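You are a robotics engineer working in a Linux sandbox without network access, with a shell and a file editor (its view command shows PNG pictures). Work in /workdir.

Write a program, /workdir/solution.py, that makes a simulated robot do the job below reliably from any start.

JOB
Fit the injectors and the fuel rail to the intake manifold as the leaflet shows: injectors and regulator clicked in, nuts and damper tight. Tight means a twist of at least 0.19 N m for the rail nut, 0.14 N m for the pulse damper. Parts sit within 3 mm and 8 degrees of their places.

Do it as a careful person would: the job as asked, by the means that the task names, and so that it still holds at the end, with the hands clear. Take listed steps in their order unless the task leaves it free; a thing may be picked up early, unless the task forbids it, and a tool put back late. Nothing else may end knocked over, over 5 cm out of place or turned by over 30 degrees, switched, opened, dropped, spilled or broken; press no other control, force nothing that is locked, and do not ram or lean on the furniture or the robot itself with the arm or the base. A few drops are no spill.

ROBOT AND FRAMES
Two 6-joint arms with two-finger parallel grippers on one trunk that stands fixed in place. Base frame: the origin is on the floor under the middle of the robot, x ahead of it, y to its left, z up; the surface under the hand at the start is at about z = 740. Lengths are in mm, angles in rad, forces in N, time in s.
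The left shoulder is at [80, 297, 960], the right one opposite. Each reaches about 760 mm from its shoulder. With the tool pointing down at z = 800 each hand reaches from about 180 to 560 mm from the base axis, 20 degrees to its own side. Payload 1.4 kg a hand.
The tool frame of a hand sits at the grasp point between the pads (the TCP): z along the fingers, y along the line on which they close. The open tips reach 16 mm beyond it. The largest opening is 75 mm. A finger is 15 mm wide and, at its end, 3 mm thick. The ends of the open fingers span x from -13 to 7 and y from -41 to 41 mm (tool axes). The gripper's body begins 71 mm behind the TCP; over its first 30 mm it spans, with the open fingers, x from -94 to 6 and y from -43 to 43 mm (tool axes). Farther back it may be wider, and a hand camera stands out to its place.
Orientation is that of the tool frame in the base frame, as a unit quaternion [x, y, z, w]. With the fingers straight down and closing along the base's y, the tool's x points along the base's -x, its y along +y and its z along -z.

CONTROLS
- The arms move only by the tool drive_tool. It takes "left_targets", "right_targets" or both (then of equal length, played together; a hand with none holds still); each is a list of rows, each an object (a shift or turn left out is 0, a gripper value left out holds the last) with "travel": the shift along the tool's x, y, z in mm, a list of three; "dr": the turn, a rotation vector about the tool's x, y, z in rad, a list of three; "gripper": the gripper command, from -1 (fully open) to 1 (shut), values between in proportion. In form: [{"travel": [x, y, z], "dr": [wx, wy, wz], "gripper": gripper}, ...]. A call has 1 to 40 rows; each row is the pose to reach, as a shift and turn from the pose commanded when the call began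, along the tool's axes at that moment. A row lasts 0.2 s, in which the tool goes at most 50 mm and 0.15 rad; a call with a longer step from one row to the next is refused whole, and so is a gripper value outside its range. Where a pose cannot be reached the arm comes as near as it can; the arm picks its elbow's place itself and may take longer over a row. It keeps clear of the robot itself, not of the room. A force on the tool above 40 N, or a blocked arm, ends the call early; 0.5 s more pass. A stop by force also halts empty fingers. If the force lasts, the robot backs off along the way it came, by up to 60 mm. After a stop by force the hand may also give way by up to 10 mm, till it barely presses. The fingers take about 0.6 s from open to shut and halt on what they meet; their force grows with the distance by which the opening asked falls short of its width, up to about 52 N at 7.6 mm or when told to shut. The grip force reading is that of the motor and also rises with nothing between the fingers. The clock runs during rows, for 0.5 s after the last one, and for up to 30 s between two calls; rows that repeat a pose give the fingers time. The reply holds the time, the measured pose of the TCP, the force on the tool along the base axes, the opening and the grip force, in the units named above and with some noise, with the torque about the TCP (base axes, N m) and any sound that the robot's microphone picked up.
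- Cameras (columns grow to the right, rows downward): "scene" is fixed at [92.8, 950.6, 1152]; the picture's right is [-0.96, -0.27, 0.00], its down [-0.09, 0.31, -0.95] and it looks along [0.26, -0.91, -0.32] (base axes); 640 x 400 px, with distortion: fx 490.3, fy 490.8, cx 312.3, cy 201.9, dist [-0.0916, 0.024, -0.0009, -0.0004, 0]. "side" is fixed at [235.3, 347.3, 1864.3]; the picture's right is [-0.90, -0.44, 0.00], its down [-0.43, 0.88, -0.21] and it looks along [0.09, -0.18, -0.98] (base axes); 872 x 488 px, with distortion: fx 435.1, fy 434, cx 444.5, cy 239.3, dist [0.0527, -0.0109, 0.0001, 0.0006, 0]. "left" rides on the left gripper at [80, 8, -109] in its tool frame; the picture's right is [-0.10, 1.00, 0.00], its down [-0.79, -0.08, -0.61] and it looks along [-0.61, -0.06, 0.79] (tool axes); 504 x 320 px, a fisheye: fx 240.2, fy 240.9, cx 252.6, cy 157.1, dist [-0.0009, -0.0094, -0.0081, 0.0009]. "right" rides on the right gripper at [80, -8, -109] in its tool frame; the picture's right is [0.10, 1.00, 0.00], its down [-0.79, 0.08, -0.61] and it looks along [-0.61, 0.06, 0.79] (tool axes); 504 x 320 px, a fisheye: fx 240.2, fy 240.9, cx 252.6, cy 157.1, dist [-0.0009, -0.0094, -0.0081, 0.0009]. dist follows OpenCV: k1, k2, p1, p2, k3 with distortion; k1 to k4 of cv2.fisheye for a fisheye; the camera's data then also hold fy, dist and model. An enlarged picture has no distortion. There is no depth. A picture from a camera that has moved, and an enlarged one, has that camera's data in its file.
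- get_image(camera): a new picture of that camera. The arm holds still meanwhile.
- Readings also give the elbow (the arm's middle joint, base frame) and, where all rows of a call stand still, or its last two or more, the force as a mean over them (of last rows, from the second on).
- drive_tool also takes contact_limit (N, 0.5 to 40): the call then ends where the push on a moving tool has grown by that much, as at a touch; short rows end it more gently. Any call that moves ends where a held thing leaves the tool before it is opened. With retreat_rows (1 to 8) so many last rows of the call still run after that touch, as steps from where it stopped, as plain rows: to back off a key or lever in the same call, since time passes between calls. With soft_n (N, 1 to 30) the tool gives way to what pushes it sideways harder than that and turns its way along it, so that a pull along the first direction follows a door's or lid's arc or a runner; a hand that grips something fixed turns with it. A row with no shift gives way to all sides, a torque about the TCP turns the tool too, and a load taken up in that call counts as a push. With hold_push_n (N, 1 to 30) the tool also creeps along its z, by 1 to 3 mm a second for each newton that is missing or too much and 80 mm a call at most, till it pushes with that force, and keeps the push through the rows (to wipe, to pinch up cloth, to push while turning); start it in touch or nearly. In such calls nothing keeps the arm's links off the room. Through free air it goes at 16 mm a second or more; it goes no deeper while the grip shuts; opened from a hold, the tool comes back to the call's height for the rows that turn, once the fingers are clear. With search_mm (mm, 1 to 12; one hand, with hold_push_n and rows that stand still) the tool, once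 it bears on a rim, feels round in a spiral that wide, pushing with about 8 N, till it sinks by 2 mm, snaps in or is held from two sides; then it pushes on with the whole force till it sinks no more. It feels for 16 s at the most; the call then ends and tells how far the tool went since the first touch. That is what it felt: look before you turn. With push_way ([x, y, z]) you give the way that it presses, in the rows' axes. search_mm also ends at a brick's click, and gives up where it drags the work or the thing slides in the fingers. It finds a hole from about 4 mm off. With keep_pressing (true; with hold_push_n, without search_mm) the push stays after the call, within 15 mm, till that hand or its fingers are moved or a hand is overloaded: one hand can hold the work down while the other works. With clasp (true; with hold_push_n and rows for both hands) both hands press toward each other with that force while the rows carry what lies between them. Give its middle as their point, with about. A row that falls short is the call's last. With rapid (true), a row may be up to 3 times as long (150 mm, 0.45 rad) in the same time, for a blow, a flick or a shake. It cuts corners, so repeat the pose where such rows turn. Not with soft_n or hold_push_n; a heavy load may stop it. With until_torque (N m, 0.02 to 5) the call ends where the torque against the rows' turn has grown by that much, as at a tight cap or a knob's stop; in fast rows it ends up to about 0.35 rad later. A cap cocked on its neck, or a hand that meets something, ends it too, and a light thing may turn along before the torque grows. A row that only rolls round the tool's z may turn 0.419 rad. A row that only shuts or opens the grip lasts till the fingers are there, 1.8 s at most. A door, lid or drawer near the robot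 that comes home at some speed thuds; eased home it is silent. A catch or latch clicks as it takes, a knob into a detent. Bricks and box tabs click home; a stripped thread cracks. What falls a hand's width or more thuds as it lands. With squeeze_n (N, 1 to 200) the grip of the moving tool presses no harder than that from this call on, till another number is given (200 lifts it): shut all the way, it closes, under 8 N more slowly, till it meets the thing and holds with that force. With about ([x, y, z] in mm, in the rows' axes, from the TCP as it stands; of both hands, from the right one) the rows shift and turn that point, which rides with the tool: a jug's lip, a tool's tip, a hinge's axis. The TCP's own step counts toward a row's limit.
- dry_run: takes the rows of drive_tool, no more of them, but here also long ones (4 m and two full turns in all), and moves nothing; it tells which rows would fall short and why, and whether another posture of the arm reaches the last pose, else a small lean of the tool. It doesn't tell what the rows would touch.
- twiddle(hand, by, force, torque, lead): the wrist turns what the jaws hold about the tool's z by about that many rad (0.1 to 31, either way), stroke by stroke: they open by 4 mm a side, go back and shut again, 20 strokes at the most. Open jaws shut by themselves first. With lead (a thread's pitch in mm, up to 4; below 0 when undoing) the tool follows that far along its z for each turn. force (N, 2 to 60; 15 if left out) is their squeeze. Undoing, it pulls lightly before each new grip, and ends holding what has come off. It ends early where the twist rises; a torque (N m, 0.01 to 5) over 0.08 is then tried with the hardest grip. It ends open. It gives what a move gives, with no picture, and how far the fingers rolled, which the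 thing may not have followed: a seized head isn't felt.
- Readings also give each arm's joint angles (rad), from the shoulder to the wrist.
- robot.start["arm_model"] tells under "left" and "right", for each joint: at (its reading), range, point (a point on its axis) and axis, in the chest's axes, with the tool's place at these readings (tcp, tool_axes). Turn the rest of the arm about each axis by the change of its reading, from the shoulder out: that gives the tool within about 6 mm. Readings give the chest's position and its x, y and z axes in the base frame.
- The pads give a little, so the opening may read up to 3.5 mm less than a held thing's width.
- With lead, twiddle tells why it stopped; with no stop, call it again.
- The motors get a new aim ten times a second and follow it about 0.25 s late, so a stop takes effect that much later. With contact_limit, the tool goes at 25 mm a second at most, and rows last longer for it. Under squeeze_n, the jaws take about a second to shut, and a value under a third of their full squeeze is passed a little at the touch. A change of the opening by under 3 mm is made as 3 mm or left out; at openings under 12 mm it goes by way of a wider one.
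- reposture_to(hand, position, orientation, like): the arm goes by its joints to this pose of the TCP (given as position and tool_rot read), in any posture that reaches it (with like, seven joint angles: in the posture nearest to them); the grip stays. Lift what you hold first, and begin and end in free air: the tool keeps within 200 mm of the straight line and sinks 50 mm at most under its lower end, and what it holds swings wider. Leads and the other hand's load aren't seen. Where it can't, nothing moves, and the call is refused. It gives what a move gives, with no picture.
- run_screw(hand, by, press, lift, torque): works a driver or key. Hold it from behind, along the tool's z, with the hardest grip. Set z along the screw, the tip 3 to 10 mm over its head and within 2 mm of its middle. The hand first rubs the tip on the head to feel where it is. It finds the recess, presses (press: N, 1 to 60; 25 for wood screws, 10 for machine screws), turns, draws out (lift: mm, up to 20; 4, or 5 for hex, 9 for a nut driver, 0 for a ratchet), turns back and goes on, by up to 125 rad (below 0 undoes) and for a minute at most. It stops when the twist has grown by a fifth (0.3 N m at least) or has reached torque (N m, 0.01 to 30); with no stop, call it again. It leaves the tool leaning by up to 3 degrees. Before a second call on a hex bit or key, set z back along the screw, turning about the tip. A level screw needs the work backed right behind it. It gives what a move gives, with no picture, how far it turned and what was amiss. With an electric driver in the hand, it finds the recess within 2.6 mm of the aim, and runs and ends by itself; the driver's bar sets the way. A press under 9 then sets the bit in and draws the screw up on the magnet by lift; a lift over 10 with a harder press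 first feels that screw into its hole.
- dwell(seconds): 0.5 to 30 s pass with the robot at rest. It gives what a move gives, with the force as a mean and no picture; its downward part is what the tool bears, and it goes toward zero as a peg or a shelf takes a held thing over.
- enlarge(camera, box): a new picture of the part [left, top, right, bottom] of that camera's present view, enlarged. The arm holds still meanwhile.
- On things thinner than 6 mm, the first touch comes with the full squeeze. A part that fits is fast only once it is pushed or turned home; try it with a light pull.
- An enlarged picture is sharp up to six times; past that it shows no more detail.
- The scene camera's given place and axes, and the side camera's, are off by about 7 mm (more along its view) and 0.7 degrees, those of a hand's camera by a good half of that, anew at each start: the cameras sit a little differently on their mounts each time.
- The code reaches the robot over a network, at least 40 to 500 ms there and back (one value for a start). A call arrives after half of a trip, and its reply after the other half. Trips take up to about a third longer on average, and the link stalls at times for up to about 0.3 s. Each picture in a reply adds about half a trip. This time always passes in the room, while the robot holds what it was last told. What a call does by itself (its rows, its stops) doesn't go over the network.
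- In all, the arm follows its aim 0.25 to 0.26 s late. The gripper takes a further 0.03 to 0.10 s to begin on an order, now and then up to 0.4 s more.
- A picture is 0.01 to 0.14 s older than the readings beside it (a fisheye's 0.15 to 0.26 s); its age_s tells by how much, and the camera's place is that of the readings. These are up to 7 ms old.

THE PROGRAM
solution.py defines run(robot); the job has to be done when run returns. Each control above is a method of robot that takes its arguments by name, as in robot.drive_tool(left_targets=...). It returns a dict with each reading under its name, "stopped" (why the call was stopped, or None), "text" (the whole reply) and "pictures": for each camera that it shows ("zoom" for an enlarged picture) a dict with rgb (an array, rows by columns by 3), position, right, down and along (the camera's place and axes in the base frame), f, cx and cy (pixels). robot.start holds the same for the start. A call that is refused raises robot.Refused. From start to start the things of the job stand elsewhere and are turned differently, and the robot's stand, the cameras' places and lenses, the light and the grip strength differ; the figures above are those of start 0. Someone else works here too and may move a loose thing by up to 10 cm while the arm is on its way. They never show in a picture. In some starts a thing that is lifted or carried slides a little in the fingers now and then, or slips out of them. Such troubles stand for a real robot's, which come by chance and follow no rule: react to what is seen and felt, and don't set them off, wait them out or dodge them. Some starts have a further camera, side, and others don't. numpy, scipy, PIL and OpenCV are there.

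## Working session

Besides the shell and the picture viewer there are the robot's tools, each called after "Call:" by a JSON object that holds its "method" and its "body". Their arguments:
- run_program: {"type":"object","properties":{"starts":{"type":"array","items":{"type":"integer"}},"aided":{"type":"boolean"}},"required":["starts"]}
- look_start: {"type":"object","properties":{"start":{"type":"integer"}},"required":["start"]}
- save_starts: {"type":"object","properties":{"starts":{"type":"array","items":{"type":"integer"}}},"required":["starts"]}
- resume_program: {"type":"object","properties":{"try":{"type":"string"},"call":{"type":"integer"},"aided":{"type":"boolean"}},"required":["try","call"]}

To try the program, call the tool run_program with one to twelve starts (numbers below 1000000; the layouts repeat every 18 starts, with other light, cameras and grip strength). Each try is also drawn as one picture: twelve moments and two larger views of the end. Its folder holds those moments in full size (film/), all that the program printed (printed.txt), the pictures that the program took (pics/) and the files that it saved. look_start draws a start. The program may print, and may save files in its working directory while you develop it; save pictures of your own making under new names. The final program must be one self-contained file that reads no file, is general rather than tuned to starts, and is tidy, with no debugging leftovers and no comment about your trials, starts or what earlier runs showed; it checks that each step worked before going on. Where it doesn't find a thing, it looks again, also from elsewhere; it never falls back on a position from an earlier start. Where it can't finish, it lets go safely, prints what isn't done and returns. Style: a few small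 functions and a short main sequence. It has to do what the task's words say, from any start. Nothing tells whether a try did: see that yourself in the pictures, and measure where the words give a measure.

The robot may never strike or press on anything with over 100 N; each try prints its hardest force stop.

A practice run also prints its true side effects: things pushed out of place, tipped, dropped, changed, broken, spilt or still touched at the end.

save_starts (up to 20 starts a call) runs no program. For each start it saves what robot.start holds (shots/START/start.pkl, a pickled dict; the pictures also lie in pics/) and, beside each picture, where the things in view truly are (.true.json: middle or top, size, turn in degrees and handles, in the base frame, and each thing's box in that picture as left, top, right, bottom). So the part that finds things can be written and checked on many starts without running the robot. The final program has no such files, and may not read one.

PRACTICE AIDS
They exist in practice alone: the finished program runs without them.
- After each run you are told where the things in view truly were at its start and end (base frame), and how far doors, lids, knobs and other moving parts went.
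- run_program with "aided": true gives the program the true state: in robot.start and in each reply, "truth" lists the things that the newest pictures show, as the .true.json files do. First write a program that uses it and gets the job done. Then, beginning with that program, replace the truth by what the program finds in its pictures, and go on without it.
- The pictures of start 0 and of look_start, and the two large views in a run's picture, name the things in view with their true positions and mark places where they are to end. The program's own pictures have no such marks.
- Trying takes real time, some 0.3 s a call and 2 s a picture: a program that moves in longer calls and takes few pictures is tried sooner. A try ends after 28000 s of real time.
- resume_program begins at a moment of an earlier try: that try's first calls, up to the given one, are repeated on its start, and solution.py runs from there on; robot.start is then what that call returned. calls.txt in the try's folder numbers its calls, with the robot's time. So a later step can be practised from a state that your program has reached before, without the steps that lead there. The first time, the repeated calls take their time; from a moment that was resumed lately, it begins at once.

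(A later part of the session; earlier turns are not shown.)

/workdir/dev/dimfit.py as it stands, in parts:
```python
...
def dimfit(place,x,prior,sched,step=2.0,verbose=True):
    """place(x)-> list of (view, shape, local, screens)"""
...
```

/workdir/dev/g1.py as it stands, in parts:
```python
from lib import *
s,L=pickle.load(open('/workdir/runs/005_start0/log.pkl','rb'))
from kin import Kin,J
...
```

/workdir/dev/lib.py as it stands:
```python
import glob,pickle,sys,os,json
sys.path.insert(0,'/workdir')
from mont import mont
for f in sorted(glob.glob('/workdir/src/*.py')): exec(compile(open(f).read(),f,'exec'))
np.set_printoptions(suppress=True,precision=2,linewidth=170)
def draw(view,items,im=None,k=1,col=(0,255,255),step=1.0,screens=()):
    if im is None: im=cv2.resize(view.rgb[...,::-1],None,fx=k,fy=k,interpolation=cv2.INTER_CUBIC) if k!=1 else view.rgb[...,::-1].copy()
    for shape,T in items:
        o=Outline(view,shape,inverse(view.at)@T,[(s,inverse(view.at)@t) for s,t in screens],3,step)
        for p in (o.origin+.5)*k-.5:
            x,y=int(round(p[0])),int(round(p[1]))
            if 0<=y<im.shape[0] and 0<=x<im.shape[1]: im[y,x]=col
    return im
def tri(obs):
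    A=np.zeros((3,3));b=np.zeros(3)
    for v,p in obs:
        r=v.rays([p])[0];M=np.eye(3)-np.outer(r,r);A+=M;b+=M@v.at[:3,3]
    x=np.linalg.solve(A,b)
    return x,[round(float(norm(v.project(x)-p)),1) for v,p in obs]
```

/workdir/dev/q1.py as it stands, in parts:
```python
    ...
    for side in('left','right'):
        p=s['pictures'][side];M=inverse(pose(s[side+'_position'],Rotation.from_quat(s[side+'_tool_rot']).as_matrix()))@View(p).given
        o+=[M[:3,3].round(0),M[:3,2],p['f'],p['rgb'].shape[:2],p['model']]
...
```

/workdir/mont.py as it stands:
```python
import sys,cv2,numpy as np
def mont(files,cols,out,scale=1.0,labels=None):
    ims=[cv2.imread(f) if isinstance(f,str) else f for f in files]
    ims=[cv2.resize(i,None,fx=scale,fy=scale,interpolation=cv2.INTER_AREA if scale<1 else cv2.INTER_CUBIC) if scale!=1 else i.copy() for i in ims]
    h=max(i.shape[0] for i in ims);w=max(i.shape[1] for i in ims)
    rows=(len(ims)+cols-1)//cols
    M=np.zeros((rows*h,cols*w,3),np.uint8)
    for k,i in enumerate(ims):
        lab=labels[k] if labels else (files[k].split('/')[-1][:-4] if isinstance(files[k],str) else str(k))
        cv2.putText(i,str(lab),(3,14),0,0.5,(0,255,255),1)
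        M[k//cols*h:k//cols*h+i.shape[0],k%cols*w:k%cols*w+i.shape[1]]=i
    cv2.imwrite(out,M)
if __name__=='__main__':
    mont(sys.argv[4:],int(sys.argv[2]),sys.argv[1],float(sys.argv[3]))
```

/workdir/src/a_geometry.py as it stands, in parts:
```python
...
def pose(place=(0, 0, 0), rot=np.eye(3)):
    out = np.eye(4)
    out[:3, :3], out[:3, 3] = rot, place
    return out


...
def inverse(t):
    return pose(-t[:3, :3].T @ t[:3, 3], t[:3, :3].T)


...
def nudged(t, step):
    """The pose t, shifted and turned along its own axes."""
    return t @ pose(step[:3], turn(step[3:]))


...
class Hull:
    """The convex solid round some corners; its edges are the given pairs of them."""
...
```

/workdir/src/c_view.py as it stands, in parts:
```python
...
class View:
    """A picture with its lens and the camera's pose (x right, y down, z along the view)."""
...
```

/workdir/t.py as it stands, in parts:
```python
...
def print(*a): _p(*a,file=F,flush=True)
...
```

View /tmp/a.png

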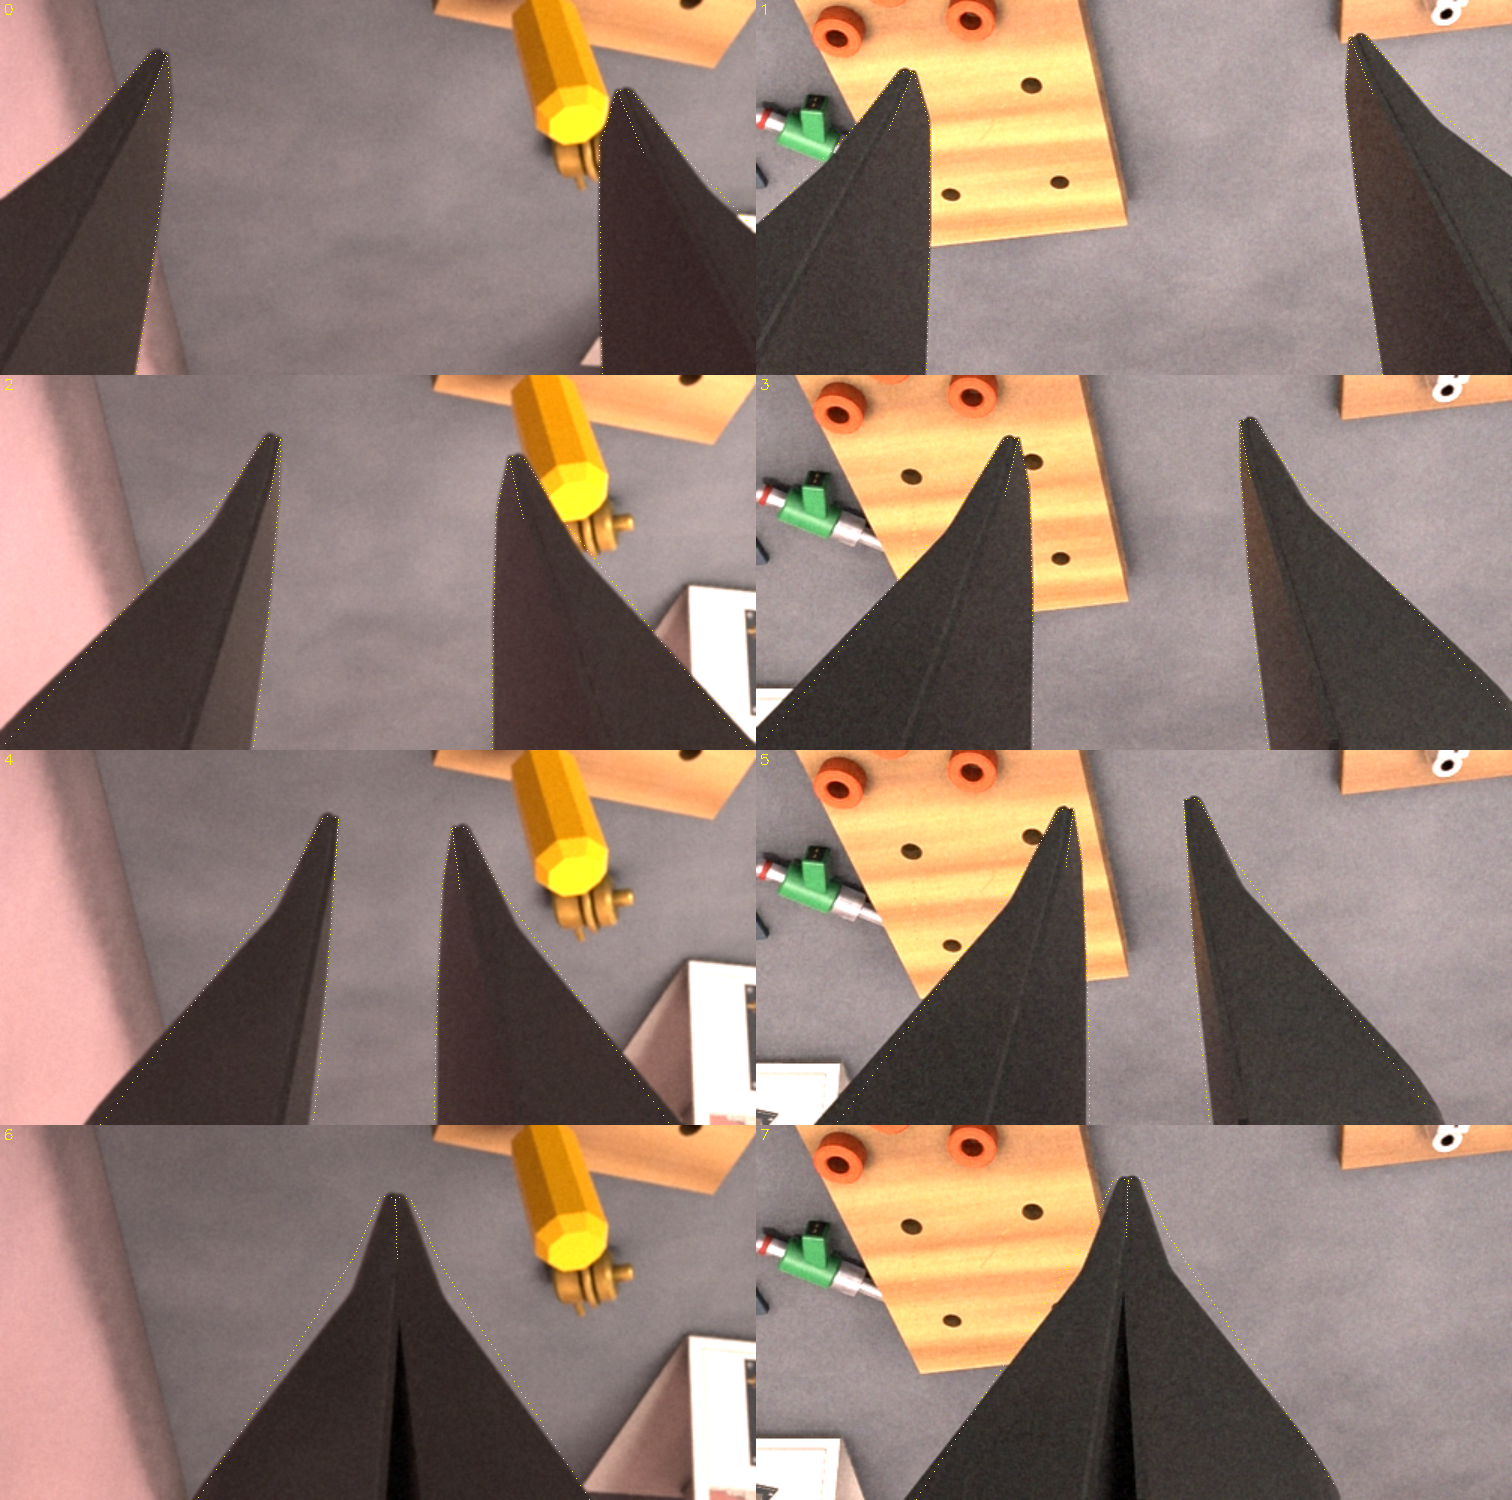

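```bash
cd /workdir/dev; cat > f1.py <<'E'
from dimfit import *
s,L=pickle.load(open('/workdir/runs/004_start0/log.pkl','rb'))
def rp(r,side): return pose(r[side+'_position'],Rotation.from_quat(r[side+'_tool_rot']).as_matrix())
V=[];M={}
for l in L[67:75]:
    v=View(l['pic']);side=l['side'];V.append((v,side,l['read'][side+'_finger_gap']))
    M[side]=inverse(rp(l['read'],side))@v.given
names=dict(zt=15.5,xb=-5,t0=2.2,z1=-2.5,t1=5.2,t2=23,xk=-23,xk2=-41,g=0,xf=7,yk=0,x1=7,x2=7,yk2=1,x0=7)
sp=[.01,3,1,3,2,3,4,5,.3,.01,1,2,3,2,1]
def finger(p,gap,sg):
    f=p['xf'];h=gap/2+p['g']
    a=[[f,0,p['zt']],[p['x0'],p['t0'],p['zt']],[p['x1'],p['t1'],p['z1']],[f,0,p['z1']],[p['xb'],0,p['zt']],[p['xb'],p['t0'],p['zt']],[p['xk'],p['yk'],-8],[p['xk']+8,p['t1']-1,p['z1']]]
    b=[[f,0,p['z1']],[p['x1'],p['t1'],p['z1']],[p['x2'],p['t2'],-52],[f,2.2,-52],[p['xk'],p['yk'],-8],[p['xk2'],p['yk2'],-28],[-50,8,-52],[-50,p['t2']-8,-52]]
    k=lambda c:(np.array(c)+[0,h,0])*[1,sg,1]
    return [Hull(k(a),[(0,1),(1,2),(0,4),(4,6)]),Hull(k(b),[(1,2),(4,5)])]
keys=list(names)
def place(x):
    p={k:names[k]+d for k,d in zip(keys,x[12:])}
    return [(v,finger(p,g,1)+finger(p,g,-1),inverse(nudged(M[sd],x[:6] if sd=='left' else x[6:12])),[]) for v,sd,g in V]
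x,S=dimfit(place,np.zeros(12+len(sp)),np.array([3,3,3,.006,.006,.006]*2+sp),[(25,4),(12,2),(6,1),(4,.7),(4,.7)],1)
print(x[:12].reshape(2,6)*[1,1,1,57,57,57],{k:float(round(names[k]+d,2)) for k,d in zip(keys,x[12:])},S)
ims=[]
for v,sh,loc,_ in place(x):
    v.at=inverse(loc);im=cv2.resize(np.clip(v.rgb[150:400,:,::-1]*1.8,0,255).astype('u1'),None,fx=1.5,fy=1.5);full=np.zeros((756,756,3),'u1');full[225:600]=im
    ims.append(draw(v,[(sh,np.eye(4))],full,k=1.5)[225:500])
mont(ims,2,'/tmp/a.png')
E
python3 f1.py
```

```text
span 25 n 1900 w 0.84 rms 1.62
span 12 n 1910 w 0.84 rms 1.05
span 6 n 1915 w 0.75 rms 0.86
span 4 n 1915 w 0.67 rms 0.54
span 4 n 1955 w 0.68 rms 0.54
[[-0.21  1.9   0.35 -0.01  0.26 -0.51]
 [ 0.82 -2.62  3.85  0.07 -0.77 -0.02]] {'zt': 15.5, 'xb': -5.01, 't0': 2.76, 'z1': -15.9, 't1': 6.72, 't2': 19.65, 'xk': -23.4, 'xk2': -41.62, 'g': 0.21, 'xf': 7.0, 'yk': 0.23, 'x1': 9.57, 'x2': 12.65, 'yk2': 1.64, 'x0': 7.1} [0.1  0.58 0.22 0.   0.   0.   0.1  0.56 0.22 0.   0.   0.   0.01 0.27 0.06 0.27 0.08 0.15 0.43 0.57 0.03 0.01 0.06 0.21 0.33 0.08 0.16]
```

View /tmp/a.png

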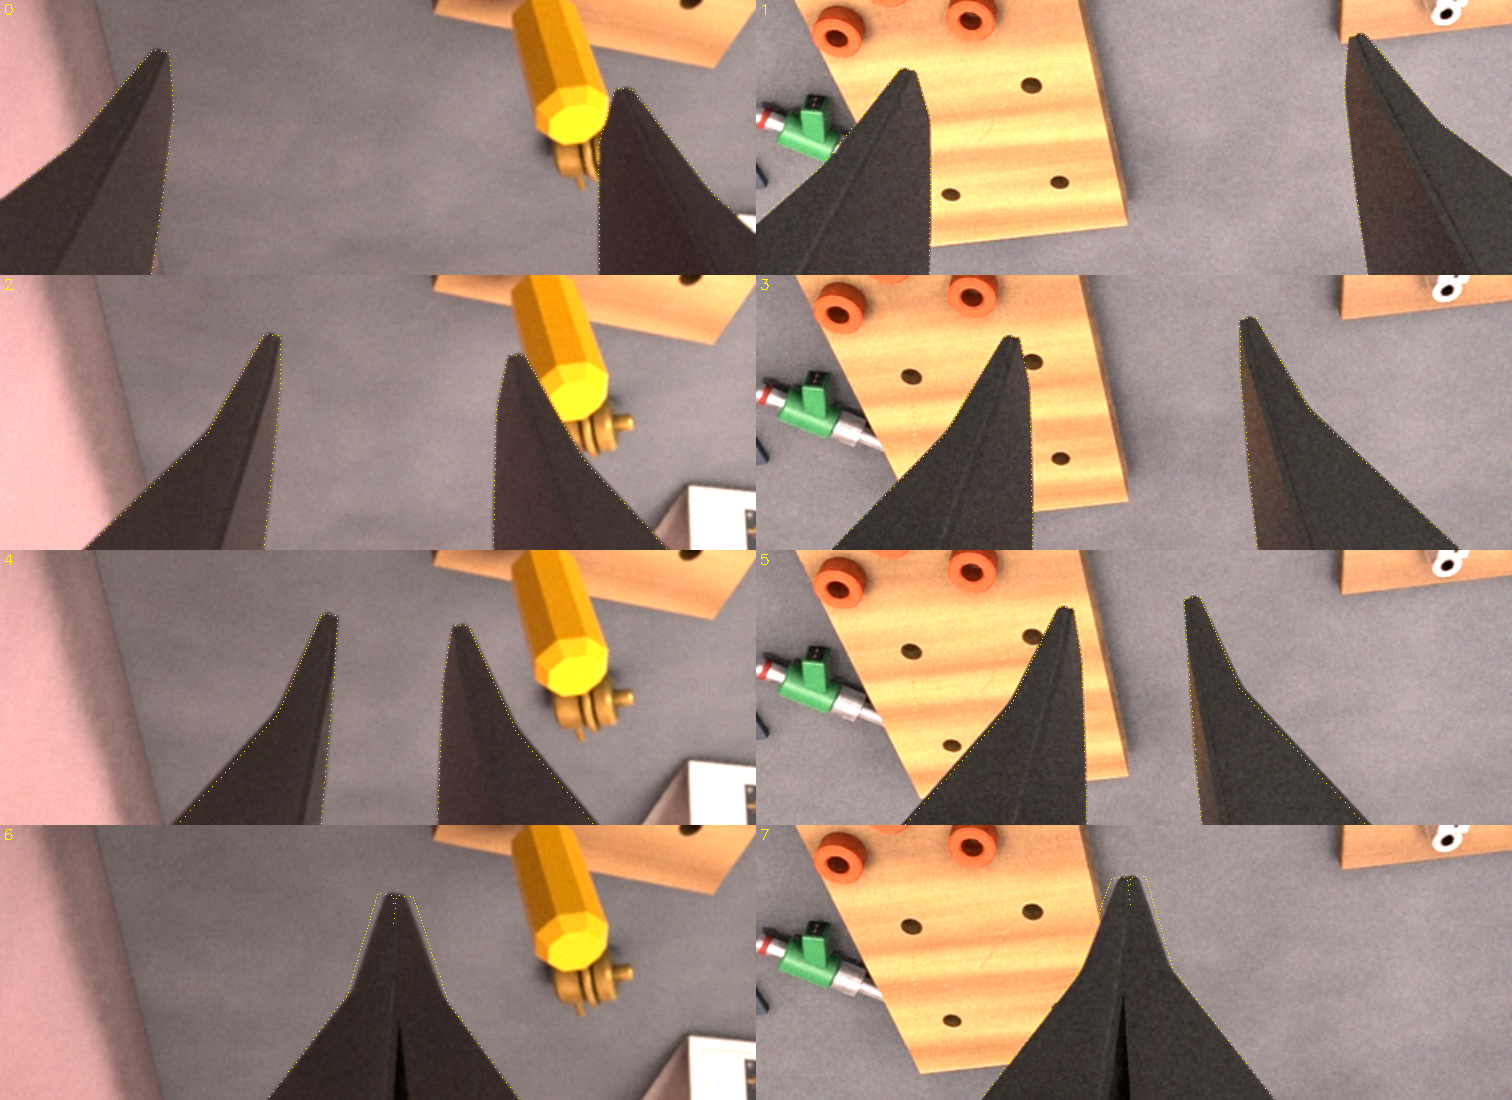

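```bash
cd /workdir; cat dev/m3.py | head -40; python3 - <<'E'
import sys; sys.path.insert(0,'dev')
from lib import *
for k in range(18):
    s=pickle.load(open(f'shots/{k}/start.pkl','rb'))
    print(k,s['left_position'],s['right_position'],np.round(s['left_tool_rot'],1),np.round(s['right_tool_rot'],1),list(s['pictures']), s['pictures']['left']['position'], repr(s['pictures']['left']['along'].tolist()))
s,L=pickle.load(open('/workdir/runs/005_start0/log.pkl','rb'))
mont([L[i]['pic']['rgb'][...,::-1].copy() for i in (21,23,25,27,29,33,35,37,39,41)],5,'/tmp/a.png',0.65)
E
```

```text
from dimfit import *
from g1 import C,L
from scipy.optimize import least_squares
I=[21,23,25,27,29,31,33,35,37,39,41]
V={}
for i in I:
    V[i]=View(L[i]['pic']);V[i].at=C[L[i]['side']](L[i])
def o(x,y): return V[I[int(y//504)*4+int(x//504)]],np.array([x%504,y%504])
def T(*ps): return tri([o(*p) for p in ps])
tip=T((410,211),(826,101),(1364,349));top=T((113,183),(735,369),(1224,58));con=T((206,288),(835,335),(1190,215));print(tip,top,con,norm(tip[0]-top[0]))
stem=T((793,747),(1311,684));pipe=T((601,879),(1296,905));print(stem,pipe)
def inj(d):
    return [Tube(0,1.2,d.ir0-1,d.ir0,edges='0'),Tube(1.2,d.i1,d.ir0,edges='s'),Tube(d.i1,d.i2,d.ir1,edges='0s'),Tube(d.i2,d.i3,d.ir2),Tube(d.i3,d.io0,d.ir3,edges='s'),Tube(d.io0,d.io1,d.iro),Tube(d.io1,80,5.2,d.ir4,edges='1s'),Box([-d.cw,-d.ct,0],[d.cw,d.ct,d.cl],at=pose([0,0,d.cz],turn(-Y*d.ca)))]
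def reg(d):
    return [Tube(0,1,d.r0-1,d.r0,edges='0'),Tube(1,d.z1,d.r0,edges='s'),Tube(d.z1,d.z2,d.r1,d.r2,edges='s'),Tube(d.z2,d.z3,d.r2,edges='0s'),Tube(d.z3,d.z4,d.r2,edges='s'),Tube(d.z4,d.z5,17.5),Tube(d.z5,d.z6,d.r3,edges='1s'),Tube(d.z6,43,d.r3,d.r4,edges='1s'),Tube(10,d.pl,d.pr,at=pose([0,0,d.pz])@TO_X,edges='1s')]
def nut(d): return [Tube(0,d.nf,8.5,edges='1'),hexagon(d.nf,10,d.af),Tube(9,10,d.nb,edges='1')]
def spacer(d): return [Tube(0,34,d.sr,bore=d.sb)]
def damper(d): return [hexagon(0,d.d0,d.daf),Tube(d.d0,d.d1,d.dr,edges='01s'),Tube(d.d1,d.d2,d.dr,d.dr2,edges='1'),Tube(d.d2,30,d.dc,edges='1s')]
def seal(d): return [Tube(0,13,d.er,bore=d.eb)]
d0=D(i1=19.7,i2=34,i3=63,ir0=4.4,ir1=8,ir2=10,ir3=5.3,ir4=3.5,io0=72,io1=76,iro=6,cw=5.6,ct=7.5,cl=26.5,cz=43,ca=1.13,
 r0=4.7,z1=10,z2=12,r1=13,r2=15,z3=19,z4=22,z5=25,z6=41,r3=14,r4=12,pl=32.5,pr=2,pz=36,nf=1.5,af=13,nb=4,sr=9.3,sb=4.7,d0=9,daf=19,d1=25,dr=16,d2=27,dr2=14,dc=7.7,er=11,eb=5.2)
keys=list(d0)
ax=-np.array([np.sin(np.radians(104))*0,0,0])
Pi=frame(tip[0],top[0]-tip[0],tip[0]-con[0])
c=np.array([573,-301,758.]);back=T((566,712),(1143,796));print(back)
a=unit(back[0]-stem[0]);a[2]=0;a=unit(a)*np.cos(.244)-Z*np.sin(.244)
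Pr=frame(stem[0],a,pipe[0]-stem[0])
objs=[(inj,Pi,[21,23,25]),(reg,Pr,[31,33]),(nut,upright([377,-261,766],np.radians(-73)),[35,37,39,41]),(nut,upright([366,-310,766],np.radians(-73)),[35,37,39,41]),(spacer,pose([319,-248,766]),[37,39,41]),(spacer,pose([308,-297,766]),[39,41]),(damper,upright([328,-346,766],np.radians(-103)),[39,41])]+[(seal,pose([x,y,766]),[27]) for x,y in((427.5,391),(451.5,359),(427.5,327),(451.5,295))]
A0={i:V[i].at for i in I};n=6*(len(I)+len(objs))
def place(x):
    d=D(zip(keys,x[n:]));out=[]
    for k,i in enumerate(I):V[i].at=nudged(A0[i],x[6*k:6*k+6])
    for k,(f,P,vs) in enumerate(objs):
        sh=f(d);P=nudged(P,x[6*(len(I)+k):][:6])
        out+=[(V[i],sh,inverse(V[i].at)@P,[]) for i in vs]
    return out
x=np.r_[np.zeros(n),list(d0.values())]
pr=np.r_[np.tile([1.5,1.5,1,.003,.003,.003],len(I)),np.tile([2,2,2,.03,.03,.1],2),np.tile([.5,.5,.05,1e-4,1e-4,.1],len(objs)-2),[1e-3]*len(keys)]
x,sd=dimfit(place,x,pr,[(30,6),(14,3)],1.5)
pr[n:]=[.05 if k=='ca' else .7 for k in keys]
0 [303.5, 253.5, 1024.4] [400.5, -300.2, 884.2] [ 0.  1. -0.  0.] [-0.  1. -0.  0.] ['scene', 'right', 'left', 'side'] [ 222.5  262.2 1134.2] [0.6115, -0.0634, -0.7887]
1 [268.5, 450.2, 1023.8] [286.8, -171.0, 1024.9] [-0.  1.  0.  0.] [-0.  1.  0.  0.] ['scene', 'right', 'left', 'side'] [ 188.2  455.8 1133.9] [0.6091, -0.0488, -0.7916]
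2 [215.1, 504.1, 1024.5] [399.9, -299.4, 884.4] [-0.  1.  0. -0.] [-0.  1.  0.  0.] ['scene', 'right', 'left', 'side'] [ 135.   509.6 1134.4] [0.6075, -0.0501, -0.7928]
3 [299.1, 146.3, 1025.3] [297.5, -150.4, 1024.9] [ 0.  1.  0. -0.] [-0.  1.  0. -0.] ['scene', 'right', 'left', 'side'] [ 218.9  154.  1135.4] [0.6049, -0.0609, -0.794]
4 [321.4, 229.2, 1024.7] [263.4, -69.0, 1024.7] [ 0.  1. -0.  0.] [-0.  1. -0. -0.] ['scene', 'right', 'left', 'side'] [ 241.2  239.  1134.5] [0.6099, -0.0649, -0.7898]
5 [278.6, 183.7, 1024.9] [400.4, -300.4, 884.3] [ 0.  1. -0.  0.] [-0.  1. -0.  0.] ['scene', 'right', 'left', 'side'] [ 199.   193.2 1134.4] [0.6102, -0.0707, -0.789]
6 [290.2, 165.0, 1025.0] [278.0, -436.3, 1023.4] [ 0.  1. -0. -0.] [ 0.  1. -0.  0.] ['scene', 'right', 'left', 'side'] [ 209.7  173.2 1134.6] [0.6067, -0.0644, -0.7923]
7 [297.0, 260.7, 1024.8] [399.7, -300.7, 884.2] [0. 1. 0. 0.] [-0.  1. -0.  0.] ['scene', 'right', 'left', 'side'] [ 216.4  269.3 1134.7] [0.6093, -0.0596, -0.7906]
8 [260.9, 458.2, 1023.1] [292.1, -161.3, 1025.0] [-0.  1.  0. -0.] [-0.  1.  0. -0.] ['scene', 'right', 'left', 'side'] [ 181.7  464.3 1133.1] [0.6072, -0.0519, -0.7929]
9 [245.4, 479.5, 1024.7] [259.9, -83.1, 1025.2] [-0.  1.  0. -0.] [-0.  1.  0.  0.] ['scene', 'right', 'left', 'side'] [ 164.8  485.8 1134.8] [0.6078, -0.0484, -0.7926]
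10 [252.9, 472.3, 1023.7] [267.1, -450.6, 1022.8] [-0.  1.  0.  0.] [ 0.  1. -0.  0.] ['scene', 'right', 'left', 'side'] [ 173.6  479.1 1133.7] [0.6085, -0.0512, -0.7919]
11 [322.0, 340.7, 1024.8] [399.5, -300.5, 884.2] [ 0.  1. -0.  0.] [-0.  1. -0.  0.] ['scene', 'right', 'left', 'side'] [ 240.9  349.3 1134.4] [0.6102, -0.0639, -0.7896]
12 [276.0, 281.6, 1025.1] [399.7, -300.5, 884.6] [ 0.  1.  0. -0.] [-0.  1. -0.  0.] ['scene', 'right', 'left', 'side'] [ 195.9  289.4 1135.4] [0.6024, -0.0595, -0.796]
13 [260.8, 459.3, 1022.2] [258.0, -460.7, 1024.9] [-0.  1.  0.  0.] [ 0.  1. -0. -0.] ['scene', 'right', 'left', 'side'] [ 179.6  465.7 1132.1] [0.6096, -0.0531, -0.791]
14 [298.6, 259.0, 1024.6] [375.7, -474.3, 885.2] [ 0.  1.  0. -0.] [ 0.  1. -0.  0.] ['scene', 'right', 'left', 'side'] [ 219.3  266.4 1134.7] [0.6073, -0.0602, -0.7923]
15 [256.1, 469.7, 1023.8] [258.9, -88.8, 1024.8] [-0.  1.  0.  0.] [-0.  1. -0.  0.] ['scene', 'right', 'left', 'side'] [ 176.8  476.  1133.8] [0.6093, -0.0496, -0.7914]
16 [301.4, 253.4, 1025.0] [398.0, -299.1, 884.6] [ 0.  1. -0. -0.] [-0.  1.  0. -0.] ['scene', 'right', 'left', 'side'] [ 221.3  261.9 1135.4] [0.6043, -0.0643, -0.7942]
17 [262.8, 454.4, 1022.8] [295.9, -154.8, 1025.0] [-0.  1.  0.  0.] [-0.  1.  0.  0.] ['scene', 'right', 'left', 'side'] [ 183.8  461.6 1132.6] [0.6089, -0.0521, -0.7916]
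```

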